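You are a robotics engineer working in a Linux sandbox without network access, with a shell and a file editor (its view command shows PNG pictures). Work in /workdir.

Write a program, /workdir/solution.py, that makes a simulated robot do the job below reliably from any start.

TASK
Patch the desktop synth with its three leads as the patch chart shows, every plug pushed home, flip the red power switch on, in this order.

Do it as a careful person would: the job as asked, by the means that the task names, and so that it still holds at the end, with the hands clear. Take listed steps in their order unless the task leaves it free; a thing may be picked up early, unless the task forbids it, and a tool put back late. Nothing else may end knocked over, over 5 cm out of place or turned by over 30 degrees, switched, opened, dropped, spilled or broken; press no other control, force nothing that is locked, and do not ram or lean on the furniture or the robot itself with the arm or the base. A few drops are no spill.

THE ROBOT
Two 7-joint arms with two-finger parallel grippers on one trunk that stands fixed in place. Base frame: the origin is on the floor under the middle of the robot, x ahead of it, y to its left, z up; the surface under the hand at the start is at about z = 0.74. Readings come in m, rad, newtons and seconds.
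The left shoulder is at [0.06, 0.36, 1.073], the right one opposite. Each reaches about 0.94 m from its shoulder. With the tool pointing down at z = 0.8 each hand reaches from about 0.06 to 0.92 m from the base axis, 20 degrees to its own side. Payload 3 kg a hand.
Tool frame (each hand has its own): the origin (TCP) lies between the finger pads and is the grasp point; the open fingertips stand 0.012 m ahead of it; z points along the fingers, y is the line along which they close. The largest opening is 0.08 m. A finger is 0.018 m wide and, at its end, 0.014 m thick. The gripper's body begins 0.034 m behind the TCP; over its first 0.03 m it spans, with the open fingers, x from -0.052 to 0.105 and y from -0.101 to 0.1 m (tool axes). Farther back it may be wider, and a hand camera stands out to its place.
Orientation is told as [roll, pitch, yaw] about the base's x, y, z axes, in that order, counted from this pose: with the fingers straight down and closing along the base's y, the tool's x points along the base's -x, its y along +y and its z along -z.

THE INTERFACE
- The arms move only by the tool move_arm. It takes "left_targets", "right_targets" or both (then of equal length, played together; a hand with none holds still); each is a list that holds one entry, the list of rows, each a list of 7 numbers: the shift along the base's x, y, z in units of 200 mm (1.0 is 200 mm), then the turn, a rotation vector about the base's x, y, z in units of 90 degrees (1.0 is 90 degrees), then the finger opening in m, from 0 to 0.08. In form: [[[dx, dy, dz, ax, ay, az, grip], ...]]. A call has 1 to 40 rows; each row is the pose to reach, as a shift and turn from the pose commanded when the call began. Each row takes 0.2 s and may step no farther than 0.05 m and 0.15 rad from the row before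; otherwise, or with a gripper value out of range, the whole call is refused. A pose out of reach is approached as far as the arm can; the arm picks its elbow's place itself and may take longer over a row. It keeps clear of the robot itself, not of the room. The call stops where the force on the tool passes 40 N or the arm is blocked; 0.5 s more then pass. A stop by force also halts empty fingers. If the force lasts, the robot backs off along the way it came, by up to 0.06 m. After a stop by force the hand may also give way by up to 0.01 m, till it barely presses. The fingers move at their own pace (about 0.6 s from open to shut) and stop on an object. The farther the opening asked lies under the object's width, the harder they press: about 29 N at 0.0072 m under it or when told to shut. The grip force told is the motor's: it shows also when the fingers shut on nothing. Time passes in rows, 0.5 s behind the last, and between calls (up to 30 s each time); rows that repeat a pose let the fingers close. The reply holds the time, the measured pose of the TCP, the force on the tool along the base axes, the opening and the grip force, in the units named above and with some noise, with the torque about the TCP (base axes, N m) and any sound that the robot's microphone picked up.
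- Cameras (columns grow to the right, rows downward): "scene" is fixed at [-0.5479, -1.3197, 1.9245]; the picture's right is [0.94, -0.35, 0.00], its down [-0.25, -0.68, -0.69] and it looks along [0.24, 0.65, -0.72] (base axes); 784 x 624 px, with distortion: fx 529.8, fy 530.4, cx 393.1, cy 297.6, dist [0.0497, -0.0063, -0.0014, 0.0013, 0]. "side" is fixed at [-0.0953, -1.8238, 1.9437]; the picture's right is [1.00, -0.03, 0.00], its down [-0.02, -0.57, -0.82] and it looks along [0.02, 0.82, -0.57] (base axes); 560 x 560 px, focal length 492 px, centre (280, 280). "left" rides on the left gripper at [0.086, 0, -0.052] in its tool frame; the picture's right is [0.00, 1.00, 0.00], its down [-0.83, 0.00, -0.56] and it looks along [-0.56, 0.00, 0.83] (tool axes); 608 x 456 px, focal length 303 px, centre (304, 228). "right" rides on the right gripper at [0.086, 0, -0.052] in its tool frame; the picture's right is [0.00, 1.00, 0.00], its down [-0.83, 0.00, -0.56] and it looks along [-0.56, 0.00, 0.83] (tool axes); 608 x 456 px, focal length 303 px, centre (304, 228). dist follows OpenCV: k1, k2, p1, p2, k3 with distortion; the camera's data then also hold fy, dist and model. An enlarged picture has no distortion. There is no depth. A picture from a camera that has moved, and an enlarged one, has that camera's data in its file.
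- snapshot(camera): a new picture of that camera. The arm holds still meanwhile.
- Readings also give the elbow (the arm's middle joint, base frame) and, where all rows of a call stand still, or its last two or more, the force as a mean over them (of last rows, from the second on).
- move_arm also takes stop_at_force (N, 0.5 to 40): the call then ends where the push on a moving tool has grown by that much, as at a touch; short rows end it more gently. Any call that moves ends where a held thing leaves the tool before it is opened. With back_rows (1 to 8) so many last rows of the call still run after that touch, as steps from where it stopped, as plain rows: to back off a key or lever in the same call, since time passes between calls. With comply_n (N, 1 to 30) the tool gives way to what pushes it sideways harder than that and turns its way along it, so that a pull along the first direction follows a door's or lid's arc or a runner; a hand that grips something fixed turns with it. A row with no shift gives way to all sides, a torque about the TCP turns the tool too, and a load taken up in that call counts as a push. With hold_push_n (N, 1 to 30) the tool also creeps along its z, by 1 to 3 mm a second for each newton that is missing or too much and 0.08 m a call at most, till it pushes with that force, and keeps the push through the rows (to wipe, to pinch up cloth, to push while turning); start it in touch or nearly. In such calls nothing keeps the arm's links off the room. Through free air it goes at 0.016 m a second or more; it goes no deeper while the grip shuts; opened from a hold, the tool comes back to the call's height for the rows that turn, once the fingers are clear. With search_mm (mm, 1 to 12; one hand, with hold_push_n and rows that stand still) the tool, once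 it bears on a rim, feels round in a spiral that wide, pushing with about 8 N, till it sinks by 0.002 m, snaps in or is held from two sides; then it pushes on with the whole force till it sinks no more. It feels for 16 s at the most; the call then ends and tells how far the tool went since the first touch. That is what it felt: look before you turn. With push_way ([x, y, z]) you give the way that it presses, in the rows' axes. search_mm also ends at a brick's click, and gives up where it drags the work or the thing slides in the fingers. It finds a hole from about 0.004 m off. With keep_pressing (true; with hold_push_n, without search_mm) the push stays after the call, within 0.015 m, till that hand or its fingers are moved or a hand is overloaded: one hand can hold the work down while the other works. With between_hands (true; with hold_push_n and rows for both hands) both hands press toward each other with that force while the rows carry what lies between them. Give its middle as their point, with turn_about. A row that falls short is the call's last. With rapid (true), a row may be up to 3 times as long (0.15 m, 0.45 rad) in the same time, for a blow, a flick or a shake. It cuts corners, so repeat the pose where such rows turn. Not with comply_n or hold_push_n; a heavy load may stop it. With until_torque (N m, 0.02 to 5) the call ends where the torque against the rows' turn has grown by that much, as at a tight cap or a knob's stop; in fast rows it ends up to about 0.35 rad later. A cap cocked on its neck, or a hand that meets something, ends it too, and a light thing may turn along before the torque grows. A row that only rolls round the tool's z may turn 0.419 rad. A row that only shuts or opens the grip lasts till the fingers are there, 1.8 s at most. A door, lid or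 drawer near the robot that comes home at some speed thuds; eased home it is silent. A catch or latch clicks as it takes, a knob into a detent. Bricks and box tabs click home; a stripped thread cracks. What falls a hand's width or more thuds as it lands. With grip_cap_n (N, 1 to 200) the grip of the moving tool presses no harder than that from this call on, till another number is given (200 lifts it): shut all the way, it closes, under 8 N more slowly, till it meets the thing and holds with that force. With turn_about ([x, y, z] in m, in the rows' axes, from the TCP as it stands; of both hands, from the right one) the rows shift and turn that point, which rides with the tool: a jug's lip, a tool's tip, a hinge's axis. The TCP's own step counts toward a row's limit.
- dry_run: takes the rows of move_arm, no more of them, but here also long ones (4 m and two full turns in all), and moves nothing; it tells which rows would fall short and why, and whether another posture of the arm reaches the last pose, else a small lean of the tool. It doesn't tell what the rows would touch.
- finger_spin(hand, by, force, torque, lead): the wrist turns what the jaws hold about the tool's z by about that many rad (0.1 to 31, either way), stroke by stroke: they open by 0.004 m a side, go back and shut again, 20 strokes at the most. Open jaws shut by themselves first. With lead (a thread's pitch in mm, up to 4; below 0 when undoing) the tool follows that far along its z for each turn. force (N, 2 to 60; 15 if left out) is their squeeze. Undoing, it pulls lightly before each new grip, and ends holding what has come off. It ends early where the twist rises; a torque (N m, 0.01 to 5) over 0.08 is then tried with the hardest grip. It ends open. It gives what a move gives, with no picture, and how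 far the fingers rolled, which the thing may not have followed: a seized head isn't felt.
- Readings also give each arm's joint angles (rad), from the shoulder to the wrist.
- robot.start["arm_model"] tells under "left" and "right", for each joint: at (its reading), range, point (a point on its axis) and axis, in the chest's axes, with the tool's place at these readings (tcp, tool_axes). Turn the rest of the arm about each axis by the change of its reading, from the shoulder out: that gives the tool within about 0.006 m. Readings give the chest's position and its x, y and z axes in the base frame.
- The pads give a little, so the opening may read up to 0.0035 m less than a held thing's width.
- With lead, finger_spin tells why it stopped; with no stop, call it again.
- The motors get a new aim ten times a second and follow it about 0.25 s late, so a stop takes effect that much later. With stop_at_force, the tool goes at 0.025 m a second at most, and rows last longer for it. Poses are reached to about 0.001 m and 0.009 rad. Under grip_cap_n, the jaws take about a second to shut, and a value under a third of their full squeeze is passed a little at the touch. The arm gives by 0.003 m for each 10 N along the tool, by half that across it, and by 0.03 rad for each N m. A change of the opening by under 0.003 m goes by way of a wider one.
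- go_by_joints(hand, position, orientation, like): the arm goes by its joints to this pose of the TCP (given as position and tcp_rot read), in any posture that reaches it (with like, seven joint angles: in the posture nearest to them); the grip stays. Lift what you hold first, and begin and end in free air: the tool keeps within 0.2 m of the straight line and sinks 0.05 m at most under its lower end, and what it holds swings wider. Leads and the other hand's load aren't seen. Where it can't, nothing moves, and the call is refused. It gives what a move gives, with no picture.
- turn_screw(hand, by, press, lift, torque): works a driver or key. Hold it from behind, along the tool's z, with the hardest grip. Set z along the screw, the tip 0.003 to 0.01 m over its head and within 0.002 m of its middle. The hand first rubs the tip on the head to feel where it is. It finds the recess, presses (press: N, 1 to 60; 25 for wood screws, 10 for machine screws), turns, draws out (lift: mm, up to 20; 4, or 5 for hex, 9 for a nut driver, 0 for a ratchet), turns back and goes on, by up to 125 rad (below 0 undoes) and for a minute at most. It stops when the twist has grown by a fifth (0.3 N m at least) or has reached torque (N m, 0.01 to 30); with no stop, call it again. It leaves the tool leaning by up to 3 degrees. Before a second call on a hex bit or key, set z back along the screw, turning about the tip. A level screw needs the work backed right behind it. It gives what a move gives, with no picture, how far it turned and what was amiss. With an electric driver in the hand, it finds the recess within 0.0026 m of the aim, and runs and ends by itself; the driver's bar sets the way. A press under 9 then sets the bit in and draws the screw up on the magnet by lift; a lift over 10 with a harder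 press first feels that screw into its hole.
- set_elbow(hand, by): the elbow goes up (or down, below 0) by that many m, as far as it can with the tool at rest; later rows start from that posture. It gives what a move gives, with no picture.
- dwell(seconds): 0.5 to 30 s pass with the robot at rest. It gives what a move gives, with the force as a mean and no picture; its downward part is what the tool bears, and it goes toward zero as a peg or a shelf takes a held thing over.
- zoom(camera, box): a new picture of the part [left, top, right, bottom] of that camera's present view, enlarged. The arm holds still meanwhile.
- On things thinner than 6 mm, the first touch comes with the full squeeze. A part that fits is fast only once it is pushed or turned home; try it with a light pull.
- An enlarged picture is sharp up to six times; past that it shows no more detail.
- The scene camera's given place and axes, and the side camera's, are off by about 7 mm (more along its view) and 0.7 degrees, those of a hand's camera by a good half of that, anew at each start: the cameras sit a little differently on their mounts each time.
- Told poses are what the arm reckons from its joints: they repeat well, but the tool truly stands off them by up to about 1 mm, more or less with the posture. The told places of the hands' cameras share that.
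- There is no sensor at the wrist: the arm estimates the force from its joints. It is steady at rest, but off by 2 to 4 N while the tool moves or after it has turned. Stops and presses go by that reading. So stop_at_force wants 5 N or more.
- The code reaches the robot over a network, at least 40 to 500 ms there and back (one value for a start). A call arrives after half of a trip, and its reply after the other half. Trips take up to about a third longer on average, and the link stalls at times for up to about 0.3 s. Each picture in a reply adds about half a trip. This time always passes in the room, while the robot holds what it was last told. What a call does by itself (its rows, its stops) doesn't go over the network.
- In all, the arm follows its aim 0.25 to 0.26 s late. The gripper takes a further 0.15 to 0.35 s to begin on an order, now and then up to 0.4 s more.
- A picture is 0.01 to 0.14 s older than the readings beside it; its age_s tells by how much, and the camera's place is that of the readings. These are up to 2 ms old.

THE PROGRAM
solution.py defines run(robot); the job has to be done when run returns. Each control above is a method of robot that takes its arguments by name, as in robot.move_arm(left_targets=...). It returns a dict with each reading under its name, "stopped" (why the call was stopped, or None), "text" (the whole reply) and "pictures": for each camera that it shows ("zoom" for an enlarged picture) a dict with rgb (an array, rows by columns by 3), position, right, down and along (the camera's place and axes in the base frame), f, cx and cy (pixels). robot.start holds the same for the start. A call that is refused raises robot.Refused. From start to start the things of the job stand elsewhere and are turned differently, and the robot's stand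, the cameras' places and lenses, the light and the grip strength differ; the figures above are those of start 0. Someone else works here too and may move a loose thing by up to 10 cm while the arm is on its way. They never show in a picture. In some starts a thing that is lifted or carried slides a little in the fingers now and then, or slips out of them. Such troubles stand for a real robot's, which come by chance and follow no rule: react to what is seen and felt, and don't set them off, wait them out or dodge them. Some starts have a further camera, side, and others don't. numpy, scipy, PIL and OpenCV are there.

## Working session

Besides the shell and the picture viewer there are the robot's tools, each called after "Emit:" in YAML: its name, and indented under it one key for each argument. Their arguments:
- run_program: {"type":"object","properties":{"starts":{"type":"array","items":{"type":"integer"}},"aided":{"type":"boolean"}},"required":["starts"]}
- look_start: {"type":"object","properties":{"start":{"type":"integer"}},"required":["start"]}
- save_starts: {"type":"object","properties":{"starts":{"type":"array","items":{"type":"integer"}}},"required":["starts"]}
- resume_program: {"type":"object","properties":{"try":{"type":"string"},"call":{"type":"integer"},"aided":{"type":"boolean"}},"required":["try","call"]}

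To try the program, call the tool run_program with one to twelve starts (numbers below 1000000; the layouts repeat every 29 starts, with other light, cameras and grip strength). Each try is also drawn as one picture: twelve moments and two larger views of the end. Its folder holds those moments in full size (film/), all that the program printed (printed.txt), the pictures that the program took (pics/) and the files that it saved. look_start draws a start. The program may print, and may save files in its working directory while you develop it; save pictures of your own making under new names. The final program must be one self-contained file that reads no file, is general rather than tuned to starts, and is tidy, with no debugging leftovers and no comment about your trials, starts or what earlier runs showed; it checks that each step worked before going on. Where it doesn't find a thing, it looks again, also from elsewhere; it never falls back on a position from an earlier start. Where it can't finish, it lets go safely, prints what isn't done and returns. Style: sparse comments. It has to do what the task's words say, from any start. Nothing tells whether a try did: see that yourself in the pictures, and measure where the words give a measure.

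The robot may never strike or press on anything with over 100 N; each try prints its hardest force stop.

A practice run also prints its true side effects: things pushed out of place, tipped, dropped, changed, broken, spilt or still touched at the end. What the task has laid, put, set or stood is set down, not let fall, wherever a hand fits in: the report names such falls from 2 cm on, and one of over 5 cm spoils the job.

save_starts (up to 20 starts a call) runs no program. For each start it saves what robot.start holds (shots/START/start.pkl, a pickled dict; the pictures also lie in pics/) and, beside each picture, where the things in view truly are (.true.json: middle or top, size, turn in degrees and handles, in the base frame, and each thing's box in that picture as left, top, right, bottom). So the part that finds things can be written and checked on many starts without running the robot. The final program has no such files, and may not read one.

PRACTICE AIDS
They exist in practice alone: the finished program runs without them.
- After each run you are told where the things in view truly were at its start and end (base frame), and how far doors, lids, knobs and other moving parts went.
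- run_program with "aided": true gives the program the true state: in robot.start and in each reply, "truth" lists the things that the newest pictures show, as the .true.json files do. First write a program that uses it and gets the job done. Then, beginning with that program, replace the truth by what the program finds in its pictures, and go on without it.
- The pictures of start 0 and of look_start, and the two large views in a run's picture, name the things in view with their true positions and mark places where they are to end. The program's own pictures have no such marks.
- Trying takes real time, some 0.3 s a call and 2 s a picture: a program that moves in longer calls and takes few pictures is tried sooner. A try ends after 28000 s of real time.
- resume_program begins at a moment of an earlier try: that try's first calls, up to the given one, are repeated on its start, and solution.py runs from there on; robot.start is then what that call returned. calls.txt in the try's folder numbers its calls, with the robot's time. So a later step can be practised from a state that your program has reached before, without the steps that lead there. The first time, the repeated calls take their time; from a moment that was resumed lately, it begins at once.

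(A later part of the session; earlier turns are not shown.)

```bash
cd /workdir && cat dev/act.py
```

```text
GRIP_BACK = 0.011
TRAVEL_HEIGHT, HANG_HEIGHT = 0.22, 0.38
OVERVIEWS = ((0.56, 0.22), (0.47, 0.16), (0.62, 0.3))
GENTLY = {"step": 0.005, "angle": 0.06, "stop_at_force": 13}
CREEP = {"step": 0.0015, "stop_at_force": 8}


class Setback(Exception):
    """A step didn't work."""


class Tangle(Exception):
    """A hand can't leave without dragging a lead along."""


class Grasp:
    """A way to take a plug or a stretch of cable off the bench."""

    def __init__(self, hand, rod, skew, lean, slack):
        self.hand, self.rod, self.skew, self.lean = hand, rod, skew, lean
        self.is_plug = isinstance(rod, Plug)
        thickness = 2 * BARREL_RADIUS if self.is_plug else CABLE
        self.opening = thickness / abs(np.cos(skew)) + 0.021 * abs(np.tan(skew)) + slack
        self.pose = self.pose_at(rod.at(-GRIP_BACK * self.is_plug), heading(rod.axis) + skew)
        self.cost = (abs(np.sin(skew)) * 3 + (0.015 - slack) * 40 + 0.1 * (hand == "left")
                     + 2 * max(0, twist(hand, self.pose) - 0.7) + 10 * max(0, abs(stretch(hand, self.pose) - 0.74) - 0.21))

    def pose_at(self, spot, yaw):
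        fingertips = 0.012 * np.cos(self.lean) + 0.0095 * abs(np.sin(self.lean)) + (0.0007 if self.is_plug else -0.0003)
        return hand_pose([*spot[:2], BENCH + fingertips], yaw, self.lean)


class Lead:
    """What a view shows of a lead: its loose plugs and its cable."""

    def __init__(self, view, colour, seated, relief):
        self.view, self.colour = view, colour
        self.plugs = [plug for plug in find_plugs(view, colour, seated) if relief.is_open(plug.centre)][:2 - len(seated)]
        self.cable = [rod for rod in find_cable(view, colour) if relief.is_open(rod.centre)
                      and all(np.linalg.norm(rod.centre - plug.centre) > 0.035 for plug in self.plugs)]

    def side_of(self, plug):
        """1 if the rest of the lead lies to this plug's left, else -1."""
        rest = [rod.centre for rod in (self.plugs if len(self.plugs) > 1 else self.cable)] or [plug.centre]
        return 1 if (np.mean(rest, axis=0) - plug.centre) @ np.cross(UP, plug.axis) > 0 else -1

    def underfoot(self, grasp):
        """The share of the fingertips that would come down on some lead."""
        tips = grasp.pose.to_base([[x, way * (grasp.opening / 2 + y), 0.012] for x in np.linspace(-0.009, 0.009, 7)
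                                   for y in np.linspace(0, 0.014, 6) for way in (1, -1)])
        tips[:, 2] = BENCH + 0.003
        return sum((self.view.sample(self.view.mask(colour), tips) > 0.5).mean() for colour in COLOURS)


class Job:
    def __init__(self, robot):
        self.arms = Arms(robot)
        self.synth = self.chart = self.relief = self.views = None
        self.plugged = {}
        self.gaps = {}
        self.snapped = set()
        self.pushes = dict.fromkeys(JACKS, 0)
        self.held = None
        self.misses = []
        self.viewpoint = 0
        self.powered = False

    def work(self):
        self.attempt(self.study_chart)
        for hand in SIDE:
            self.attempt(self.calibrate, hand)
        for _ in range(4):
            for jack, colour in self.patches():
                if jack not in self.plugged:
                    self.attempt(self.patch, jack, colour, tries=8)
                if not self.is_home(jack):
                    self.attempt(self.press_home, jack)
            self.attempt(self.check_plugs)
            if all(self.is_home(jack) for jack, _ in self.patches()):
                self.attempt(self.switch_on)
                return

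    def attempt(self, step, *arguments, tries=4):
        self.misses = []
        for self.viewpoint in range(tries):
            try:
                return step(*arguments)
            except Setback:
                self.put_down()
                if self.viewpoint == tries - 1:
                    raise

    def patches(self):
        """Jacks and their colours. The lower row goes first, as the gripper needs the room above it."""
        order = ["LFO OUT", "AMP OUT", "OSC OUT", "FILTER OUT", "FILTER CUTOFF", "AMP IN", "FILTER IN", "LFO RATE", "OSC PITCH"]
        return [(jack, colour) for jack in order for colour in COLOURS if jack in self.chart[colour]]

    def undone(self):
        if self.chart is None:
            return ["all three leads", "the power switch"]
        plugs = [f"the {colour} plug in {jack}" for jack, colour in self.patches() if not self.is_home(jack)]
        return plugs + ["the power switch"] * (not self.powered)

    # Getting about

    def facing(self, place, yaw=0.0, lean=LEAN):
        return hand_pose(self.synth.to_base(place), heading(self.synth.R[:, 0]) + yaw, lean)

    def above(self, pose, height=TRAVEL_HEIGHT):
        return pose.shifted(UP * max(0, BENCH + height - pose.p[2]))

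    def fly(self, hand, pose, grip, then=(), settle=0):
        """Take one hand to a pose in free air, ready for the waypoints to follow, and the other out of its way."""
        arms, idle = self.arms, OTHER[hand]
        path = [self.above(arms.aim[hand]), pose]
        aside = [self.above(arms.aim[idle]), hand_pose([0.42, 0.55 * SIDE[idle], BENCH + 0.36])]
        arms.prepare(hand, [*path, *then])
        arms.grip[hand] = grip
        if not arms.move_together({hand: path, idle: aside}, settle=settle):
            raise Setback("the way is blocked")

    def lower(self, hand, pose, settle=0):
        if not self.arms.move(hand, pose, settle=settle, **GENTLY):
            raise Setback("the hand met something")

    def lookout(self, hand):
        x, y = OVERVIEWS[self.viewpoint % len(OVERVIEWS)]
        if len(self.plugged) >= len(COLOURS):
            x = np.clip(x + self.synth.p[0] - 0.77, 0.36, 0.62)
        return hand_pose([x, y * SIDE[hand], BENCH + 0.38], lean=-0.175)

    def clear_hands(self):
        arms = self.arms
        low = {hand: [self.above(pose)] for hand, pose in arms.aim.items() if pose.p[2] < BENCH + TRAVEL_HEIGHT - 0.01}
        if low:
            arms.move_together(low, step=0.025)
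        arms.grip = dict.fromkeys(SIDE, 0.08)
        for hand in SIDE:
            arms.prepare(hand, [self.lookout(hand)], gain=1.5)
        arrived = arms.move_together({hand: [self.lookout(hand)] for hand in SIDE}, settle=2)
        for hand in sorted(SIDE, key=lambda hand: arms.aim[hand].p[1] * SIDE[hand]):
            if not arrived or np.abs(arms.joints(hand)[[2, 4]]).max() > 1.0:
                arms.go_by_joints(hand, self.lookout(hand), arms.chain[hand].rest)
                arms.move(hand, self.lookout(hand), settle=2)

    # Looking

    def survey(self):
        self.clear_hands()
        self.views = [self.arms.look(hand) for hand in SIDE]
        self.locate_synth(self.views)
        self.relief = Relief(self.views, self.synth, self.plugged)

    def locate_synth(self, views):
        rough = find_synth(views)
        if rough is None:
            raise Setback("the synth isn't in sight")
        self.synth = max((track_synth(view, rough, 0.015, self.plugged) for view in views), key=lambda fit: fit[1])[0]

    def follow_synth(self, view, reach):
        """Update the synth's pose if the view confirms it."""
        synth, count = track_synth(view, self.synth, reach, self.plugged)
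        if count:
            self.synth = track_synth(view, synth, 0.003, self.plugged)[0]
        return count > 0

    def study_chart(self):
        self.survey()
        hand = list(SIDE)[self.viewpoint % 2]
        place = [-0.05 - 0.03 * self.viewpoint, 0, 0.36]
        self.fly(hand, within_reach(hand, self.facing(place, lean=np.radians(25))), 0.08, settle=2)
        self.chart = read_chart(self.arms.look(hand), self.synth)
        if self.chart is None:
            raise Setback("the chart can't be read")

    def calibrate(self, hand):
        if self.viewpoint:
            self.survey()
        side, back = SIDE[hand], 0.01 * self.viewpoint
        views = []
        for place, yaw, lean in (([-0.05, 0, 0.17], 0, 0), ([-0.07, 0.09 * side, 0.17], -0.6 * side, 0.4)):
            self.fly(hand, within_reach(hand, self.facing(np.subtract(place, [back, 0, 0]), yaw, lean)), 0.08, settle=3)
            views.append(self.arms.look(hand))
        if not sees_switch(views[-1], self.synth, 0.02):
            raise Setback("the synth has moved")
        low = self.facing([-0.07 - back, 0, 0.09])
        self.arms.move(hand, self.above(low, 0.17))
        self.lower(hand, low, settle=3)
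        views.append(self.arms.look(hand))
        fit = calibrate(views, self.synth)
        if fit is None:
            raise Setback("the jacks don't show clearly")
        self.synth, self.arms.mount[hand] = fit

    def anchor(self, colour):
        return next((jack for jack, plug in self.plugged.items() if plug == colour), None)

    def spots_of(self, colour):
        grid = bench_grid(0.002, 0.004)
        spots = np.concatenate([grid[view.sample(view.mask(colour), grid) > 0.5] for view in self.views])
        return spots[self.relief.is_open(spots)]

    def inspect(self, colour):
        spots = self.spots_of(colour)[::3]
        if len(spots) < 10:
            raise Setback(f"the {colour} lead isn't in sight")
        near = np.linalg.norm(spots[:, None] - spots, axis=2) < 0.2
        spots = spots[near[near.sum(1).argmax()]]
        middle = np.percentile(spots, [3, 97], axis=0).mean(0)
        seated = [seated_plug(self.synth, jack) for jack, plug in self.plugged.items() if plug == colour]
        leads = []
        for hand in sorted(SIDE, key=lambda hand: -SIDE[hand] * middle[1]):
            leads.append(Lead(self.arms.look_closely(hand, middle, 0.2), colour, seated, self.relief))
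            if len(leads[-1].plugs) + len(seated) == 2:
                break
        return max(leads, key=lambda lead: len(lead.plugs))

    def check_plugs(self):
        """Measure from above which plugs are home; a doubtful one is looked at by both hands."""
        gaps, present = dict.fromkeys(self.plugged, np.inf), set()
        for hand in sorted(SIDE, key=lambda hand: -SIDE[hand] * self.synth.to_base([0, -0.08, 0])[1]):
            self.survey()
            place = [-0.07, 0.03 if hand == "left" else -0.05, 0.2]
            self.fly(hand, within_reach(hand, self.facing(place, lean=-0.1)), 0.08, settle=3)
            view = self.arms.look_closely(hand, self.synth.to_base([-0.02, 0, 0.055]), 0.18)
            self.follow_synth(view, 0.006)
            for jack, colour in self.plugged.items():
                gaps[jack] = min(gaps[jack], standing_out(view, self.synth, jack, colour))
                if gaps[jack] < PIN:
                    self.gaps[jack] = gaps[jack]
                if gaps[jack] < PIN or sees_plug(view, self.synth, jack, colour):
                    present.add(jack)
            if max(gaps.values(), default=0) < PIN and all(map(self.is_home, self.plugged)):
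                break
        self.plugged = {jack: colour for jack, colour in self.plugged.items() if jack in present}

    def is_home(self, jack):
        """A plug counts as home once it has snapped in, or shows no gap after several firm pushes."""
        if jack not in self.plugged:
            return False
        return self.gaps[jack] < 0.0025 if jack in self.snapped else self.gaps[jack] < 0.001 and self.pushes[jack] > 2

    # Picking up

    def patch(self, jack, colour):
        for moves in range(6):
            self.survey()
            stray = self.stray_lead(colour) if moves + self.viewpoint < 2 else None
            if stray:
                self.fetch(stray, stray.plugs, jack)
                continue
            lead = self.inspect(colour)
            pinch = self.pinch(lead)
            if pinch:
                self.free(lead, pinch)
                continue
            plugs = self.wanted_plugs(lead, jack) if max(moves - 1, self.viewpoint) < 2 else lead.plugs
            grasp = self.best_grasp(self.plug_grasps(plugs, jack), lead)
            if grasp is None:
                self.fetch(lead, plugs, jack)
                continue
            self.bring(grasp, jack, lead)
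            self.insert(grasp, jack, colour)
            return
        raise Setback(f"the {colour} plug can't be got at")

    def stray_lead(self, colour):
        """Another lead whose free end would be trapped once this one's loop is closed."""
        for jack, other in reversed(self.plugged.items()):
            if self.anchor(colour) and other != colour and list(self.plugged.values()).count(other) == 1:
                lead = self.inspect(other)
                ends = [end for plug in lead.plugs for end in (plug.centre, plug.tip)]
                if any((self.synth.to_local(end) - JACKS[jack])[1] * self.roomy_side(jack) < 0 for end in ends):
                    return lead
        return None

    def pinch(self, lead):
        """The place where the synth stands on a loose lead, which then shows in two pieces; else None."""
        grid = bench_grid(0.002, 0.002)
        away = off_synth(self.synth, grid)
        cable = (lead.view.sample(lead.view.mask(lead.colour), grid) > 0.3) & (away > -0.004)
        _, labels, stats, _ = cv2.connectedComponentsWithStats(cv2.dilate(cable.astype(np.uint8), disc(1)))
        touching = cable & (away < 0.005) & (stats[labels, cv2.CC_STAT_AREA] > 60)
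        if self.anchor(lead.colour) or len(np.unique(labels[touching])) < 2:
            return None
        return Rod(grid[touching].mean(0), -self.synth.R[:, 0])

    def free(self, lead, pinch):
        """Pull a lead out from under the synth while the other hand holds the synth down."""
        arms = self.arms
        hand = "left" if self.synth.to_local(pinch.centre)[1] > 0 else "right"
        helper, side = OTHER[hand], -SIDE[hand]
        grasp = self.best_grasp([g for g in self.any_grasps(self.handles(lead), [pinch]) if g.hand == hand], lead)
        if grasp is None:
            raise Setback(f"the {lead.colour} lead is stuck under the synth")
        x, y, _ = self.synth.to_local(grasp.pose.p)
        start = grasp.pose.shifted(0.006 * UP)
        goal = start.shifted(pinch.axis * (x + 0.05 + 1.3 * np.linalg.norm(start.p - pinch.centre)))
        self.pick(grasp, lead, [goal])
        for across in np.linspace(np.clip(y + 0.17 * side, -0.08, 0.08), 0.14 * side, 8):
            press = self.facing([0.103, across, SYNTH_HEIGHT + 0.018], -0.7 * side, 0.3)
            if reaches(helper, press):
                break
        arms.move(helper, within_reach(helper, self.above(press)), grip=0.0)
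        arms.ease(helper, press)
        arms.move(helper, arms.aim[helper], settle=10, hold_push_n=20, keep_pressing=True)
        arms.move(hand, start, goal, step=0.003, stop_at_force=22)
        arms.move(helper, arms.aim[helper].shifted(0.05 * UP), step=0.01)
        self.put_down(arms.aim[hand].shifted(-0.006 * UP))

    def roomy_side(self, jack):
        """The side of a jack where a lead's free end is least in the way."""
        offsets = [JACKS[other][1] - JACKS[jack][1] for other, _ in self.patches() if other in OUTPUTS and other != jack]
< truncated lines 316-468 >
...cable] + [plug.tip]) - pivot
        lag = 0.4 * np.linalg.norm(plug.centre - grasp.rod.centre)
        shifts = np.array([[x, y, 0] for x in np.arange(-0.4, 0.2, 0.02) for y in np.arange(-0.5, 0.5, 0.02)])
        apart = np.cross(plug.axis, UP) * lead.side_of(plug)
        if any(0 < np.linalg.norm(other.centre - plug.centre) < 0.036 for other in lead.plugs):
            shifts = shifts[shifts @ apart > 0.035]
        options = []
        for angle in np.radians([0, 20, -20, 40, -40] if grasp.is_plug else [0]):
            moved = pivot + shifts[:, None] + points @ turn(UP * angle).T
            free = ((relief.height(moved) == 0).all(1) & (moved[..., 0].min(1) > 0.33) & (pivot[0] + shifts[:, 0] > 0.4 + lag)
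                    & (self.synth.to_local(moved)[..., 0].max(1) < -0.02))
            crossing = np.clip((0.05 * turn(UP * angle) @ plug.axis - shifts) @ apart, 0, 0.04) * grasp.is_plug
            costs = np.linalg.norm(shifts, axis=1) + 0.06 * abs(angle) + 3 * crossing + 0.3 * crowd[relief.cells(moved)].mean(1)
            options += [(cost, angle, shift) for cost, shift in zip(costs[free], shifts[free])]
        for _, angle, shift in sorted(options, key=lambda option: option[0]):
            if np.linalg.norm(shift) < 0.03:
                continue
            goal = grasp.pose_at(pivot + shift + lag * unit(shift), yaw_of(grasp.pose) + angle)
            moved = Plug(pivot + shift + turn(UP * angle) @ (plug.centre - pivot), turn(UP * angle) @ plug.axis)
            if self.is_free(self.relief, grasp.hand, goal) and any(
                    self.is_free(relief, later.hand, later.pose) and 0.53 < stretch(later.hand, later.pose) < 0.96
                    and twist(later.hand, later.pose) < 0.85 for later in self.plug_grasps([moved], jack, [0], [0.015])):
                return goal
        return None

    @staticmethod
    def is_free(relief, hand, pose):
        return reaches(hand, pose) and min(relief.clearance(pose, 0.025)) > -0.001

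    def crowd(self, colour):
        """A map of where the other leads lie."""
        marks = np.zeros(self.relief.heights.shape, np.uint8)
        for other in set(COLOURS) - {colour}:
            marks[self.relief.cells(self.spots_of(other))] = 1
        return cv2.dilate(marks, disc(8))

    def resting_place(self, grasp, colour, start):
        """A pose of this grasp on a clear part of the bench, with the plug turned toward the panel if possible."""
        anchor, crowd = self.anchor(colour), self.crowd(colour)
        here = self.synth.to_local(start.p)[1]
        middle, side = (JACKS[anchor][1], self.roomy_side(anchor)) if anchor else (np.clip(here, -0.15, 0.15), 0)
        options = []
        for back, aside, share in itertools.product((0.12, 0.15, 0.18), (-0.12, -0.09, -0.06, 0.06, 0.09, 0.12),
                                                    (1, 0.5, 0) if grasp.is_plug else (0,)):
            wanted = heading(self.synth.R[:, 0]) + 4 * aside * abs(side)
            yaw = yaw_of(start) + share * (wanted - heading(direction(yaw_of(start) - grasp.skew)))
            pose = grasp.pose_at(self.synth.to_base([-back - 0.04 * (1 - share), middle + aside, 0]), yaw)
            crowding = crowd[self.relief.cells(Rod(pose.p, direction(yaw - grasp.skew)).at(np.linspace(-0.03, 0.06, 10)))].mean()
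            cost = abs(middle + aside - here) + back + 0.3 * crowding - 1.2 * aside * side + (aside * side < 0) - 0.2 * share
            options.append((cost + 2 * (not self.is_free(self.relief, grasp.hand, pose)) + 9 * (abs(yaw) > 2.8), pose))
        return min(options, key=lambda option: option[0])[1]

    def way_to(self, goal, start):
        """Just above the leads: first back from the synth, then across."""
        start, inward = self.above(start, 0.11 if set(self.plugged) & set(INPUTS) else 0.055), self.synth.R[:, 0]
        return [start, start.shifted(inward * min(0, (goal.p - start.p) @ inward)), self.above(goal, start.p[2] - BENCH)]

    def put_down(self, goal=None):
        if self.held is None:
            return
        arms, hand = self.arms, self.held[0].hand
        if goal is None:
            goal = self.resting_place(*self.held, arms.aim[hand])
            self.misses.append((hand, goal))
        arms.ease(hand, *self.way_to(goal, arms.aim[hand]))
        goal = arms.aim[hand].shifted(UP * (goal.p[2] + 0.002 - arms.aim[hand].p[2]))
        if arms.move(hand, goal.shifted(0.016 * UP), **GENTLY):
            arms.move(hand, goal, **CREEP)
        self.let_go(hand)

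    # Plugging in

    def bring(self, grasp, jack, lead):
        outward, approach = self.route(grasp, jack, lead)
        self.pick(grasp, lead, outward + approach + [self.facing(JACKS[jack] + [-0.025, 0, 0.008], lean=grasp.lean)])
        for waypoint in outward:
            self.check_haul(self.arms.ease(grasp.hand, waypoint))
        self.check_haul(self.arms.move(grasp.hand, *approach, step=0.01, angle=0.1, settle=2))

    def route(self, grasp, jack, lead):
        """The way from the bench to the air before a jack: the part on which the lead may catch, and the rest."""
        hand, start, goal = grasp.hand, grasp.pose, JACKS[jack][1]
        x, y, _ = self.synth.to_local(start.p)
        inward = self.synth.R[:, 0]
        arrival = self.facing([-0.1, goal, 0.15])
        if self.anchor(lead.colour):
            back = start.shifted(inward * np.clip(-0.09 - x, -0.04, 0))
            return [back.shifted(UP * 0.02), eased(hand, self.above(back, 0.14)), arrival], [arrival]
        lifted = self.above(start, 0.055)
        back = eased(hand, lifted.shifted(inward * min(-0.01, -0.13 - x) + 0.018 * UP))
        landing = self.landing(jack, lead.side_of(grasp.rod))
        crossing = any(min(y, landing) < JACKS[other][1] < max(y, landing) for other in self.plugged)
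        # Over other leads the free end has to hang clear.
        height = HANG_HEIGHT if crossing else 0.16
        over = [within_reach(hand, self.facing([-0.14, across, height], lean=CARRY_LEAN)) for across in (y, landing)]
        return [lifted, back, *over], [within_reach(hand, self.facing([-0.11, landing, min(height, 0.25)])), arrival]

    def landing(self, jack, side):
        """From where along the panel to come to a jack, so that the free end stays behind to its side."""
        for offset in (0.06, 0.04, 0.02) if self.plugged else (0.09,):
            place = JACKS[jack][1] + side * offset
            free_end = self.synth.to_base([[x, place + side * 0.09, 0] for x in np.arange(-0.18, -0.03, 0.02)])
            if side == self.roomy_side(jack) and not self.relief.height(free_end).any():
                return place
        return JACKS[jack][1]

    def measure(self, hand, jack, colour, guess):
        """The plug near `guess`, as the other hand's camera sees it from the side."""
        watcher = OTHER[hand]
        theirs, count = track_synth(self.arms.look(watcher), self.synth, 0.006, self.plugged)
        plug, score = fit_held_plug(self.arms.look_closely(watcher, guess.at(0.01), 0.06), colour, guess)
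        disagreement = self.synth.to_base(JACKS[jack]) - theirs.to_base(JACKS[jack])
        if score < 0.9 or np.linalg.norm(disagreement) > 0.004:
            return None
        return Plug(plug.centre + UP * disagreement[2], plug.axis)

    def watch_pose(self, hand, jack):
        """Where the other hand watches a jack from, and how far above the jack it then looks."""
        side = -SIDE[hand]
        for lift in np.arange(0.02, 0.16, 0.01):
            pose = self.facing(JACKS[jack] + [-0.09, 0.19 * side, 0.075 + lift], -side * np.pi / 2)
            if min(self.relief.clearance(pose, 0.08)) > 0.012:
                break
        return within_reach(OTHER[hand], pose), lift

    def confirm_synth(self, hand):
        """Make sure, with a plug in hand, that the synth still stands where it did."""
        arms, watcher, before = self.arms, OTHER[hand], self.synth
        view = arms.look(hand)
        landmarks = [sees_plug(view, self.synth, *plug) for plug in self.plugged.items()]
        if (any(landmarks) or sees_switch(view, self.synth, 0.012)) and self.follow_synth(view, 0.012):
            return
        side = SIDE[watcher]
        arms.move(watcher, within_reach(watcher, self.facing([-0.1, 0.34 * side, 0.36], -side, 0.4)), grip=0.08, settle=2)
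        view = arms.look(watcher)
        if sees_switch(view, self.synth, 0.006):
            return
        self.locate_synth([view])
        self.relief = Relief(self.views, self.synth, self.plugged)
        if np.dot(gap(before, self.synth), [1, 0.15]) > 0.012:
            raise Setback("the synth has moved")

    def insert(self, grasp, jack, colour):
        arms, hand, watcher = self.arms, grasp.hand, OTHER[grasp.hand]
        self.confirm_synth(hand)
        watch, lift = self.watch_pose(hand, jack)
        arms.prepare(watcher, [self.above(watch), watch], gain=0.3)
        arms.move(watcher, self.above(watch), grip=0.08)
        for aside in (0, 0.002, -0.002):
            hold = self.facing(JACKS[jack] + [-0.08, 0, 0.009 + lift], lean=grasp.lean)
            self.check_haul(arms.move_together({hand: [hold], watcher: [watch]}, settle=3, **GENTLY))
            self.follow_synth(arms.look(hand), 0.006)
            pose = arms.pose(hand)
            axis = pose.R @ [-np.cos(grasp.lean), 0, np.sin(grasp.lean)]
            plug = self.measure(hand, jack, colour, Plug(pose.p + GRIP_BACK * axis - 0.007 * UP, axis))
            if plug is None:
                continue
            mouth = self.mouth_pose(pose, plug, jack).shifted(aside * self.synth.R[:, 1])
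            if self.enter(hand, jack, mouth):
                self.plugged[jack] = colour
                self.push(hand, jack, mouth.shifted(PIN * self.synth.R[:, 0]))
                return
        raise Setback(f"the {colour} plug doesn't go into {jack}")

    def mouth_pose(self, pose, plug, jack):
        """The hand's pose that sets the pin's tip squarely at the jack's mouth."""
        inward = self.synth.R[:, 0]
        relief = Relief(self.views, self.synth, set(self.plugged) - {jack})
        for depth, roll in itertools.product((PIN - 0.008, PIN / 2), np.radians([0, 12, -12, 22, -22])):
            axes = turn(inward * roll) @ turn(np.cross(plug.axis, inward)) @ pose.R
            mouth = Pose(self.synth.to_base(JACKS[jack]) - axes @ pose.to_local(plug.tip), axes)
            if relief.clearance(mouth.shifted(depth * inward), 2 * BARREL_RADIUS)[0] > 0:
                return mouth
        raise Setback(f"no room for the hand at {jack}")

    def enter(self, hand, jack, mouth):
        arms, inward = self.arms, self.synth.R[:, 0]
        before = self.synth.to_base(JACKS[jack])
        self.check_haul(arms.move(hand, mouth.shifted(-0.008 * inward), settle=3, **GENTLY))
        arms.move(hand, mouth.shifted(-0.006 * inward), mouth.shifted(0.013 * inward), **CREEP)
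        self.check_hold()
        self.follow_synth(arms.look(OTHER[hand]), 0.015)
        if (arms.pose(hand).p - mouth.p + before - self.synth.to_base(JACKS[jack])) @ inward > 0.007:
            return True
        self.check_haul(arms.move(hand, mouth.shifted(-0.012 * inward), step=0.005))
        return False

    def push(self, hand, jack, home):
        """Push a little farther each time, as the arm gives, till the plug snaps in; then leave it."""
        arms, inward = self.arms, self.synth.R[:, 0]
        arms.heard, self.gaps[jack] = "", PIN / 4
        self.pushes[jack] += 1
        self.snapped.discard(jack)
        for _ in range(2):
            if arms.move(hand, home.shifted(-0.004 * inward), step=0.002, stop_at_force=10):
                break
            # A fresh grip lets a binding plug line itself up.
            arms.set_grip(hand, 0.018)
            arms.set_grip(hand, 0.0)
        for beyond in (0.0045, 0.007, 0.0095):
            arms.move(hand, home.shifted(beyond * inward), step=0.002, stop_at_force=16, settle=1)
            if "snap" in arms.heard:
                self.snapped.add(jack)
                self.gaps[jack] = 0
                break
        arms.move(hand, arms.pose(hand))
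        self.held = None
        arms.set_grip(hand, 0.021)
        arms.ease(hand, arms.aim[hand].shifted(0.04 * UP - 0.014 * inward))
        self.withdraw(hand)

    def press_home(self, jack):
        """Take hold of a plug that stands out of its jack and push it in."""
        self.check_plugs()
        if jack not in self.plugged or self.is_home(jack):
            return
        plug, inward = seated_plug(self.synth, jack, self.gaps[jack]), self.synth.R[:, 0]
        mouth = self.mouth_pose(hand_pose(plug.at(-GRIP_BACK) + 0.007 * UP, heading(inward), LEAN), plug, jack)
        hold = mouth.shifted((PIN - self.gaps[jack]) * inward)
        hand = min(SIDE, key=lambda hand: stretch(hand, hold))
        self.clear_hands()
        self.fly(hand, self.above(hold.shifted(-0.02 * inward), 0.17), 0.021, [hold])
        self.lower(hand, hold.shifted(0.025 * UP), settle=2)
        self.lower(hand, hold)
        self.arms.set_grip(hand, 0.0)
        self.push(hand, jack, mouth.shifted(PIN * inward))
        if not self.is_home(jack):
            raise Setback(f"the plug doesn't go home in {jack}")

    # Switching on

    def switch_on(self):
        """Press the far end of the rocker with shut fingers; the lamp behind it shows whether that worked."""
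        arms = self.arms
        self.survey()
        hand = min(SIDE, key=lambda hand: stretch(hand, self.over_switch(0)))
        self.fly(hand, self.over_switch(0.1), 0.08, [self.over_switch(0)], settle=3)
        if self.check_lamp(hand):
            return
        arms.set_grip(hand, 0.0)
        self.lower(hand, self.over_switch(0.04), settle=3)
        arms.heard = ""
        for height in np.arange(0.019, 0.008, -0.0015):
            if not arms.move(hand, self.over_switch(height), **CREEP) or "click" in arms.heard:
                break
        arms.move(hand, self.over_switch(0.05), step=0.01)
        arms.move(hand, self.over_switch(0.1), grip=0.08, settle=3)
        if not self.check_lamp(hand):
            raise Setback("the lamp stays dark")

    def over_switch(self, height):
        return self.facing(SWITCH + [0.012, 0, height], lean=0.4)

    def check_lamp(self, hand):
        view = self.arms.look_closely(hand, self.synth.to_base((SWITCH + LAMP) / 2), 0.06)
        if not sees_switch(view, self.synth, 0.006):
            raise Setback("the synth has moved")
        self.powered = lamp_is_lit(view, self.synth)
        return self.powered


def run(robot):
    job = Job(robot)
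    try:
        try:
            job.work()
        except (Setback, robot.Refused) as problem:
            print("Stopped:", problem)
            job.put_down()
        job.clear_hands()
    except Tangle as problem:
        print("Stopped:", problem)
    if job.undone():
        print("Not done:", ", ".join(job.undone()))
```

```bash
cd /workdir && sed -n 312,472p dev/act.py
```

```text
    def roomy_side(self, jack):
        """The side of a jack where a lead's free end is least in the way."""
        offsets = [JACKS[other][1] - JACKS[jack][1] for other, _ in self.patches() if other in OUTPUTS and other != jack]
        return -np.sign(min(offsets, key=abs))

    def wanted_plugs(self, lead, jack):
        return [plug for plug in lead.plugs if lead.side_of(plug) == self.roomy_side(jack)] or lead.plugs

    def holders(self, jack):
        return [hand for hand in SIDE if reaches(hand, self.facing(JACKS[jack] + [-0.015, 0, 0], lean=0.45))]

    def plug_grasps(self, plugs, jack, skews=(0, 10, -10, 20, -20, 30, -30), slacks=(0.015, 0.007)):
        leans = [LEAN] if jack in OUTPUTS else [LEAN, np.radians(18)]
        for hand, plug, skew, lean, slack in itertools.product(self.holders(jack), plugs, skews, leans, slacks):
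            grasp = Grasp(hand, plug, np.radians(skew), lean, slack)
            grasp.cost += LEAN - lean
            yield grasp

    def handles(self, lead):
        """The parts that a lead can be dragged by; of a seated lead, only its free end."""
        if not self.anchor(lead.colour):
            return lead.plugs + lead.cable
        return lead.plugs + [rod for rod in lead.cable for plug in lead.plugs
                             if np.linalg.norm(rod.centre - plug.at(-0.055)) < 0.02]

    @staticmethod
    def any_grasps(rods, plugs):
        for rod in rods:
            remoteness = min((np.linalg.norm(rod.centre - plug.centre) for plug in plugs), default=0)
            skews = (0, 15, -15, 30, -30) if isinstance(rod, Plug) else (0, 25, -25, 50, -50)
            for hand, skew, flip, lean in itertools.product(SIDE, skews, (0, 180), (0, LEAN)):
                grasp = Grasp(hand, rod, np.radians(skew + flip), lean, 0.015)
                grasp.cost += 5 * remoteness + 0.5 * lean + 0.3 * (not grasp.is_plug)
                yield grasp

    def best_grasp(self, grasps, lead):
        best, best_cost, reliefs = None, np.inf, {}
        for grasp in sorted(grasps, key=lambda grasp: grasp.cost):
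            if grasp.cost > best_cost:
                break
            if not reaches(grasp.hand, grasp.pose):
                continue
            others = tuple(plug for plug in lead.plugs if plug is not grasp.rod)
            if others not in reliefs:
                reliefs[others] = self.relief.with_plugs(others)
            solid, cables = reliefs[others].clearance(grasp.pose, grasp.opening)
            repeats = sum(hand == grasp.hand and np.dot(gap(pose, grasp.pose), [1, 0.1]) < 0.015 for hand, pose in self.misses)
            cost = grasp.cost + 50 * max(0, -cables) + 4 * lead.underfoot(grasp) + repeats
            if solid > -0.001 and cost < best_cost:
                best, best_cost = grasp, cost
        return best

    def straddle(self, grasp, lead, then):
        """Set the open fingers down on either side of a plug or cable."""
        arms, hand = self.arms, grasp.hand
        self.misses.append((hand, grasp.pose))
        hover, near = eased(hand, self.above(grasp.pose, 0.19)), grasp.pose.shifted(UP * 0.075)
        self.fly(hand, hover, grasp.opening, [near, grasp.pose, *then])
        self.lower(hand, near, settle=2)
        pose = self.aim_again(grasp, lead, arms.look_closely(hand, grasp.rod.centre, 0.09))
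        if arms.move(hand, pose.shifted(UP * 0.04), pose.shifted(UP * 0.016), **GENTLY):
            arms.move(hand, pose, **CREEP)
        if arms.pose(hand).p[2] > pose.p[2] + 0.005:
            self.let_go(hand)
            raise Setback("the hand met something")

    def pick(self, grasp, lead, then):
        arms, hand = self.arms, grasp.hand
        self.straddle(grasp, lead, then)
        arms.set_grip(hand, 0.0)
        if grasp.is_plug and arms.width(hand) > 2 * BARREL_RADIUS + 0.0005:
            arms.set_grip(hand, arms.width(hand) + 0.006)
            arms.set_grip(hand, 0.0)
        self.held = grasp, lead.colour
        self.check_hold()

    def aim_again(self, grasp, lead, view):
        """The grasp's pose corrected by a last look from close by."""
        rod = grasp.rod
        found = (find_plugs if grasp.is_plug else find_cable)(view, lead.colour)
        found = [new for new in found if np.linalg.norm(new.centre - rod.centre) < 0.018 and abs(new.axis @ rod.axis) > 0.8]
        if not found:
            if view.sample(view.mask(lead.colour), rod.at(np.linspace(-0.012, 0.012, 9))).mean() < 0.4:
                raise Setback(f"the {lead.colour} lead has moved")
            return grasp.pose
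        new = min(found, key=lambda new: np.linalg.norm(new.centre - rod.centre))
        if not grasp.is_plug:
            across = np.cross(UP, new.axis)
            return grasp.pose.shifted(across * ((new.centre - rod.centre) @ across))
        # The two lines of sight meet above the bench if the plug lies on a cable.
        far, near = [(eye.pose.p - seen.centre) / (eye.pose.p - seen.centre)[2] for eye, seen in ((lead.view, rod), (view, new))]
        rise = np.clip((new.centre - rod.centre) @ (far - near) / ((far - near) @ (far - near) + 0.05), 0, 0.02)
        spot = new.centre + near * rise - GRIP_BACK * rod.axis
        return grasp.pose_at(spot, yaw_of(grasp.pose)).shifted(UP * max(0, rise - 0.005))

    def check_hold(self):
        grasp, colour = self.held
        if self.arms.width(grasp.hand) < (0.009 if grasp.is_plug else 0.001):
            self.let_go(grasp.hand)
            raise Setback(f"the {colour} lead isn't in the fingers")

    def check_haul(self, arrived):
        self.check_hold()
        if not arrived:
            raise Setback("the lead is caught")

    def let_go(self, hand):
        """Open and rise a little; the fingers then part wide, as a springy cable can wedge between them."""
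        self.held = None
        self.arms.set_grip(hand, max(0.028, self.arms.grip[hand]))
        self.arms.move(hand, self.arms.aim[hand].shifted(UP * 0.014), step=0.005)
        self.arms.set_grip(hand, max(0.04, self.arms.grip[hand]))
        self.withdraw(hand)

    def withdraw(self, hand):
        """Lift the empty hand; a cable that is hooked over a finger is slackened and shaken off."""
        arms, low = self.arms, self.arms.aim[hand]
        slack = self.synth.R[:, 0] * np.clip(-0.1 - self.synth.to_local(low.p)[0], 0, 0.06)
        for aside in (0.025, -0.025, 0.05, -0.05):
            if arms.ease(hand, eased(hand, self.above(arms.aim[hand]))) or not arms.reply["stopped"]:
                return
            loose = self.above(low, 0.05).shifted(slack)
            arms.ease(hand, loose, loose.shifted(aside * low.R[:, 1]))
        raise Tangle(f"a cable is hooked on the {hand} hand")

    def fetch(self, lead, plugs, jack):
        """Drag a lead to where one of these plugs can be taken properly."""
        grasp = self.best_grasp(self.any_grasps(self.handles(lead), plugs), lead)
        if grasp is None:
            self.comb(lead)
            return
        goal = self.open_place(grasp, lead, plugs, jack) if plugs and not self.anchor(lead.colour) else None
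        goal = goal or self.resting_place(grasp, lead.colour, grasp.pose)
        self.pick(grasp, lead, self.way_to(goal, grasp.pose) + [goal])
        self.put_down(goal)

    def comb(self, lead):
        """Draw a seated lead out from the panel, letting its cable slide between the fingers."""
        rods = [rod for rod in lead.cable if self.synth.to_local(rod.centre)[0] < -0.06]
        grasp = self.best_grasp(self.any_grasps(rods, []), lead)
        if grasp is None:
            raise Setback(f"the {lead.colour} lead can't be got at")
        root = self.synth.to_base(JACKS.get(self.anchor(lead.colour), UP) * [0, 1, 0])
        outward = unit(np.mean([rod.centre for rod in lead.plugs or rods], axis=0) - 0.25 * self.synth.R[:, 0] - root)
        goal = grasp.pose_at(root + 0.27 * outward, yaw_of(grasp.pose)).shifted(0.0015 * UP)
        self.straddle(grasp, lead, [goal])
        self.arms.set_grip(grasp.hand, CABLE + 0.003)
        self.arms.move(grasp.hand, self.arms.aim[grasp.hand].shifted(0.0015 * UP), goal, step=0.004, stop_at_force=8)
        self.let_go(grasp.hand)

    def open_place(self, grasp, lead, plugs, jack):
        """The nearest pose of this grasp that leaves the lead with room around it."""
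        relief, crowd = self.relief.widened(0.025), self.crowd(lead.colour)
        plug = min(plugs, key=lambda plug: np.linalg.norm(plug.centre - grasp.rod.centre))
        pivot = grasp.pose.p
        points = np.array([rod.centre for rod in lead.plugs + lead.cable] + [plug.tip]) - pivot
        lag = 0.4 * np.linalg.norm(plug.centre - grasp.rod.centre)
        shifts = np.array([[x, y, 0] for x in np.arange(-0.4, 0.2, 0.02) for y in np.arange(-0.5, 0.5, 0.02)])
        apart = np.cross(plug.axis, UP) * lead.side_of(plug)
        if any(0 < np.linalg.norm(other.centre - plug.centre) < 0.036 for other in lead.plugs):
```

```bash
cd /workdir && cat dev/rig.py dev/room.py
```

```text
TOOL_DOWN = np.diag([-1.0, 1.0, -1.0])
SHOULDER, WRIST = np.array([0.06, 0.36, 1.073]), np.array([0, 0, -0.207])
LEAN, CARRY_LEAN = np.radians([30, 10])
OTHER = {"left": "right", "right": "left"}
CAMERA = Pose([0.087, 0, -0.052], np.array([[0, 1, 0], [-0.827, 0, -0.562], [-0.562, 0, 0.827]]).T)


def hand_pose(position, yaw=0.0, lean=0.0, roll=0.0):
    """The fingers point down and `lean` toward `yaw`; the camera trails behind them."""
    return Pose(position, Rotation.from_euler("ZXY", [yaw, roll, -lean]).as_matrix() @ TOOL_DOWN)


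def rotation_between(start, end):
    return Rotation.from_matrix(end.R @ start.R.T).as_rotvec()


def gap(start, end):
    return np.linalg.norm(end.p - start.p), np.linalg.norm(rotation_between(start, end))


def between(start, end, share):
    return Pose(start.p + (end.p - start.p) * share, turn(rotation_between(start, end) * share) @ start.R)


def yaw_of(pose):
    return heading(np.cross(pose.R[:, 1], UP))


def arm_span(hand, pose):
    return pose.to_base(WRIST) - SHOULDER * [1, SIDE[hand], 1]


def stretch(hand, pose):
    """The share of the arm's comfortable reach that a pose takes."""
    x, y, z = arm_span(hand, pose)
    return np.hypot(np.hypot(x, y) - 0.088, z) / 0.705


def twist(hand, pose):
    """The share of the wrist's comfortable turn that a pose takes."""
    outward = SIDE[hand] * (yaw_of(pose) - heading(arm_span(hand, pose)))
    return max(outward / np.radians(100), abs(yaw_of(pose)) / np.radians(165))


def reaches(hand, pose):
    return stretch(hand, pose) < 1 and twist(hand, pose) < 1


def eased(hand, pose):
    """Near the shoulder a leaning hand cramps the wrist, so there it travels more upright."""
    return pose if stretch(hand, pose) > 0.75 else hand_pose(pose.p, yaw_of(pose), CARRY_LEAN)


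def within_reach(hand, pose):
    while stretch(hand, pose) > 0.99 and pose.p[0] > 0.3:
        pose = pose.shifted([-0.005, 0, 0])
    return pose


class Chain:
    """An arm's kinematics, to foresee the postures that a path leads it through."""

    def __init__(self, model, chest):
        self.rest, self.range = np.array(model["at"]), np.array(model["range"])
        self.points, self.axes = np.add(model["point"], chest), [unit(np.array(axis)) for axis in model["axis"]]
        self.tool = Pose(np.add(model["tcp"], chest), np.transpose(model["tool_axes"]))

    def state(self, joints):
        """The tool's pose and the Jacobian."""
        link, points, axes = Pose(np.zeros(3), np.eye(3)), [], []
        for point, axis, rotation in zip(self.points, self.axes, turn(self.axes * (joints - self.rest)[:, None])):
            points.append(link.to_base(point))
            axes.append(link.R @ axis)
            link = Pose(link.to_base(point - rotation @ point), link.R @ rotation)
        tool = Pose(link.to_base(self.tool.p), link.R @ self.tool.R)
        return tool, np.hstack([np.cross(axes, tool.p - points), axes]).T

    def toward(self, joints, target):
        """The least change of the joints that brings the tool to a nearby pose, and how freely it moves there."""
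        tool, jacobian = self.state(joints)
        error = np.r_[target.p - tool.p, rotation_between(tool, target)]
        square = jacobian @ jacobian.T + 1e-5 * np.eye(6)
        return joints + jacobian.T @ np.linalg.solve(square, error), np.sqrt(np.linalg.eigvalsh(square)[0])

    def margins(self, joints):
        return np.minimum(joints - self.range[:, 0], self.range[:, 1] - joints)

    def strain(self, joints, path):
        """How near a path takes the arm to its joints' ends, a singular posture, a flipped wrist or a low elbow."""
        strains = []
        for target in path:
            joints, freedom = self.toward(joints, target)
            strains.append(10 * np.maximum(0, 0.22 - self.margins(joints)).sum() + 30 * max(0, 0.06 - freedom)
                           + 0.5 * abs(joints[2]) + 0.3 * abs(joints[4]) + max(0, abs(joints[4]) - 1.0))
        return (max(strains) + np.mean(strains)) / 2

    def swing(self, joints, way):
        """The postures that follow as the elbow swings one way while the tool stays."""
        tool, postures = self.state(joints)[0], []
        drift = way * np.array([1, 0, -1, 0, 0.5, 0, 0])
        for _ in range(24):
            idle = np.linalg.svd(self.state(joints)[1])[2][-1]
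            drift = idle * np.sign(idle @ drift)
            margin = self.margins(joints).min()
            joints = self.toward(self.toward(joints + 0.15 * drift, tool)[0], tool)[0]
            if self.margins(joints).min() < min(0.1, margin):
                break
            postures.append(joints)
        return postures[1::2]


class Arms:
    """Moves the hands to poses in the base frame and takes their pictures."""

    def __init__(self, robot):
        self.robot = robot
        self.reply = robot.start
        self.aim = {hand: self.pose(hand) for hand in SIDE}
        self.grip = {hand: min(0.08, self.width(hand)) for hand in SIDE}
        self.mount = {hand: np.zeros(6) for hand in SIDE}
        self.chain = {hand: Chain(robot.start["arm_model"][hand], robot.start["chest position"]) for hand in SIDE}
        self.heard = ""

    def pose(self, hand):
        axes = Rotation.from_euler("xyz", self.reply[hand + "_tcp_rot"]).as_matrix() @ TOOL_DOWN
        return Pose(self.reply[hand + "_position"], axes)

    def width(self, hand):
        return self.reply[hand + "_width"]

    def joints(self, hand):
        return np.array(self.reply[hand + "_joint angles"])

    def prepare(self, hand, waypoints, gain=0.15):
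        """In free air, swing the elbow to where it suits the path ahead."""
        chain, joints = self.chain[hand], self.joints(hand)
        path = [row[hand] for row in self.rows({hand: waypoints}, 0.03, 0.1)]
        best, least = [], chain.strain(joints, path) - gain
        for postures in (chain.swing(joints, way) for way in (1, -1) if least > 0.25):
            for count, posture in enumerate(postures, 1):
                strain = chain.strain(posture, path)
                if strain < least:
                    best, least = postures[:count], strain
        pose = self.aim[hand]
        for posture in best[::-3][::-1]:
            self.go_by_joints(hand, pose, posture)

    def go_by_joints(self, hand, pose, posture):
        orientation = Rotation.from_matrix(pose.R @ TOOL_DOWN).as_euler("xyz")
        try:
            self.reply = self.robot.go_by_joints(hand=hand, position=pose.p.tolist(), orientation=orientation.tolist(),
                                                 like=posture.tolist())
        except self.robot.Refused:
            return
        self.take_bearings([hand])

    def rows(self, paths, step, angle):
        rows, starts = [], {hand: self.aim[hand] for hand in paths}
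        for waypoints in zip(*paths.values()):
            ends = dict(zip(paths, waypoints))
            gaps = np.array([gap(starts[hand], ends[hand]) for hand in paths]) / [step, angle]
            count = int(np.ceil(gaps.max() - 1e-6))
            rows += [{hand: between(starts[hand], ends[hand], k / count) for hand in paths} for k in range(1, count + 1)]
            starts = ends
        return rows or [starts]

    def move_together(self, paths, step=0.04, angle=0.14, settle=0, **options):
        """Follow each hand's waypoints; tells whether the hands got there."""
        rows = self.rows(paths, step, angle)
        rows += rows[-1:] * settle
        for first in range(0, len(rows), 40):
            batch = rows[first:first + 40]
            targets = {hand + "_targets": [[self.command(hand, row[hand]) for row in batch]] for hand in paths}
            self.aim.update(batch[-1])
            self.reply = self.robot.move_arm(**targets, **options)
            self.heard += "".join(line for line in self.reply["text"].splitlines() if line.startswith("heard"))
            if self.reply["stopped"] or any(self.is_short(hand) for hand in paths):
                self.take_bearings(paths)
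                return False
        if settle > 1:
            self.take_bearings(paths)
        return True

    def command(self, hand, pose):
        start = self.aim[hand]
        return np.r_[(pose.p - start.p) / 0.2, rotation_between(start, pose) / (np.pi / 2), self.grip[hand]].tolist()

    def is_short(self, hand):
        distance, angle = gap(self.pose(hand), self.aim[hand])
        return distance > 0.012 or angle > 0.08

    def take_bearings(self, hands):
        self.aim.update({hand: self.pose(hand) for hand in hands})

    def move(self, hand, *waypoints, grip=None, **options):
        if grip is not None:
            self.grip[hand] = grip
        return self.move_together({hand: waypoints}, **options)

    def ease(self, hand, *waypoints, force=7):
        """Move slowly; give up, with a little slack, where the hand is held back twice at one place."""
        for waypoint in waypoints:
            start, snags = self.aim[hand], []
            while not self.move(hand, waypoint, step=0.005, angle=0.06, stop_at_force=force):
                here = self.aim[hand]
                if not self.reply["stopped"]:
                    return False
                self.move(hand, between(here, start, 0.015 / max(0.015, np.dot(gap(here, start), [1, 0.05]))), step=0.008)
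                if len(snags) > 3 or any(np.dot(gap(snag, here), [1, 0.05]) < 0.012 for snag in snags):
                    return False
                snags.append(here)
        return True

    def set_grip(self, hand, opening):
        self.move(hand, self.aim[hand], grip=opening)

    def look(self, hand):
        return View(self.robot.snapshot(camera=hand)["pictures"][hand], hand, self.mount[hand])

    def look_closely(self, hand, point, half_width):
        local = CAMERA.to_local(self.pose(hand).to_local(point))
        lens = self.robot.start["pictures"][hand]
        size = np.array(lens["rgb"].shape[1::-1])
        half = size / size[0] * np.clip(lens["f"] * half_width / local[2], size[0] / 12, size[0] / 2.2)
        centre = np.clip(size / 2 + lens["f"] * local[:2] / local[2], half, size - half)
        box = np.r_[centre - half, centre + half].round().astype(int).tolist()
        return View(self.robot.zoom(camera=hand, box=box)["pictures"]["zoom"], hand, self.mount[hand])


def box_surface(*ranges):
    axes = [np.linspace(low, high, int(np.ceil(abs(high - low) / 0.007)) + 1) for low, high in ranges]
    points = np.array(list(itertools.product(*axes)))
    return points[((points == points.min(0)) | (points == points.max(0))).any(1)]


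# The gripper in its tool frame: palm, body, connector, camera, its bracket and the wrist; then one finger.
GRIPPER = np.concatenate([box_surface(*box) for box in (
    ((-0.021, 0.021), (-0.103, 0.103), (-0.06, -0.036)), ((-0.03, 0.03), (-0.1, 0.1), (-0.115, -0.06)),
    ((-0.052, -0.028), (-0.017, 0.017), (-0.084, -0.047)), ((0.072, 0.108), (-0.02, 0.02), (-0.083, -0.049)),
    ((0.03, 0.072), (-0.008, 0.008), (-0.083, -0.06)), ((-0.045, 0.045), (-0.045, 0.045), (-0.16, -0.115)))])
FINGER = np.concatenate([box_surface((-0.009, 0.009), (0, 0.014), (-0.008, 0.012)),
                         box_surface((-0.0105, 0.0105), (0, 0.02), (-0.02, -0.008)),
                         box_surface((-0.0105, 0.0105), (0, 0.027), (-0.036, -0.02))])


def bare_bench(view):
    """The pixels that show wood or a lead."""
    shades = np.log(cv2.GaussianBlur(view.rgb, (0, 0), 1.2) + 4)
    tint = -np.diff(shades, axis=2)
    wood = np.median(tint[:len(tint) // 3].reshape(-1, 2), axis=0)
    bare = ((np.abs(tint - wood) < [0.13, 0.24]).all(2) & (tint.sum(2) > wood.sum() - 0.18)
            & (shades[..., 0] > np.median(shades[..., 0]) - 1.3))
    return np.max([bare] + [view.mask(colour) for colour in COLOURS], axis=0).astype(np.float32)


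def off_synth(synth, points):
    x, y, _ = np.moveaxis(synth.to_local(points), -1, 0)
    return np.maximum(np.abs(x - SYNTH_DEPTH / 2) - SYNTH_DEPTH / 2, np.abs(y) - SYNTH_HALF_WIDTH)


class Relief:
    """How high things stand on the bench, with a margin; whatever isn't recognised counts as tall."""

    CELL, TALL, TRAY = 0.002, 0.17, 0.032

    def __init__(self, views, synth, taken):
        grid = bench_grid(self.CELL, 0)
        x, y, _ = np.moveaxis(synth.to_local(grid), 2, 0)
        away = off_synth(synth, grid)
        bare = np.max([view.sample(bare_bench(view), grid) for view in views], axis=0) > 0.5
        red = np.max([view.sample(view.mask("red"), grid) for view in views], axis=0) > 0.5
        tray = cv2.morphologyEx((red & ~bare).astype(np.uint8), cv2.MORPH_OPEN, disc(2))
        tray = cv2.morphologyEx(tray, cv2.MORPH_CLOSE, disc(12))
        other = ~bare & (tray == 0) & (away > 0) & (grid[..., 0] > 0.45)
        other = cv2.morphologyEx(other.astype(np.uint8), cv2.MORPH_OPEN, disc(7))
        self.heights = np.maximum(self.TRAY * cv2.dilate(tray, disc(3)), self.TALL * cv2.dilate(other, disc(8)))
        self.add(away < 0.007, SYNTH_HEIGHT + np.where(x > 0.02, 0.028, 0.006))
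        self.open = (self.heights < self.TALL) & (away > -0.002) & (grid[..., 0] < 1)
        self.cables = np.zeros_like(self.heights)
        for jack in taken:
            _, across, height = JACKS[jack]
            behind = -x - BARREL - BOOT
            self.add((np.abs(y - across) < 0.009) & (x < 0) & (behind < 0.002), height + 0.009)
            stub = (np.abs(y - across) < 0.005) & (behind > 0)
            self.cables[stub] = height - 0.6 * behind[stub]

    def add(self, cells, height):
        self.heights = np.maximum(self.heights, cells * height)

    def cells(self, points):
        index = np.rint((np.asarray(points) - BENCH_CORNER)[..., :2] / self.CELL).astype(int)
        return tuple(np.moveaxis(np.clip(index, 0, np.array(self.heights.shape) - 1), -1, 0))

    def height(self, points):
        return self.heights[self.cells(points)]

    def is_open(self, points):
        """Whether a lead could lie there."""
        return self.open[self.cells(points)]

    def with_plugs(self, plugs):
        relief, marks = copy.copy(self), np.zeros(self.heights.shape, np.uint8)
        for plug in plugs:
            marks[self.cells(plug.at(np.linspace(-0.014, 0.014, 20)))] = 1
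        relief.add(cv2.dilate(marks, disc(3)), 0.01)
        return relief

    def widened(self, by):
        relief = copy.copy(self)
        relief.heights = cv2.dilate(self.heights, disc(round(by / self.CELL)))
        return relief

    def clearance(self, pose, opening):
        """How far the gripper stays above solid things, and above the cables that leave the seated plugs."""
        finger = FINGER + [0, opening / 2, 0]
        points = pose.to_base(np.concatenate([GRIPPER, finger, finger * [1, -1, 1]]))
        cells, rise = self.cells(points), points[:, 2] - BENCH
        return (rise - self.heights[cells]).min(), (rise - self.cables[cells]).min()
```

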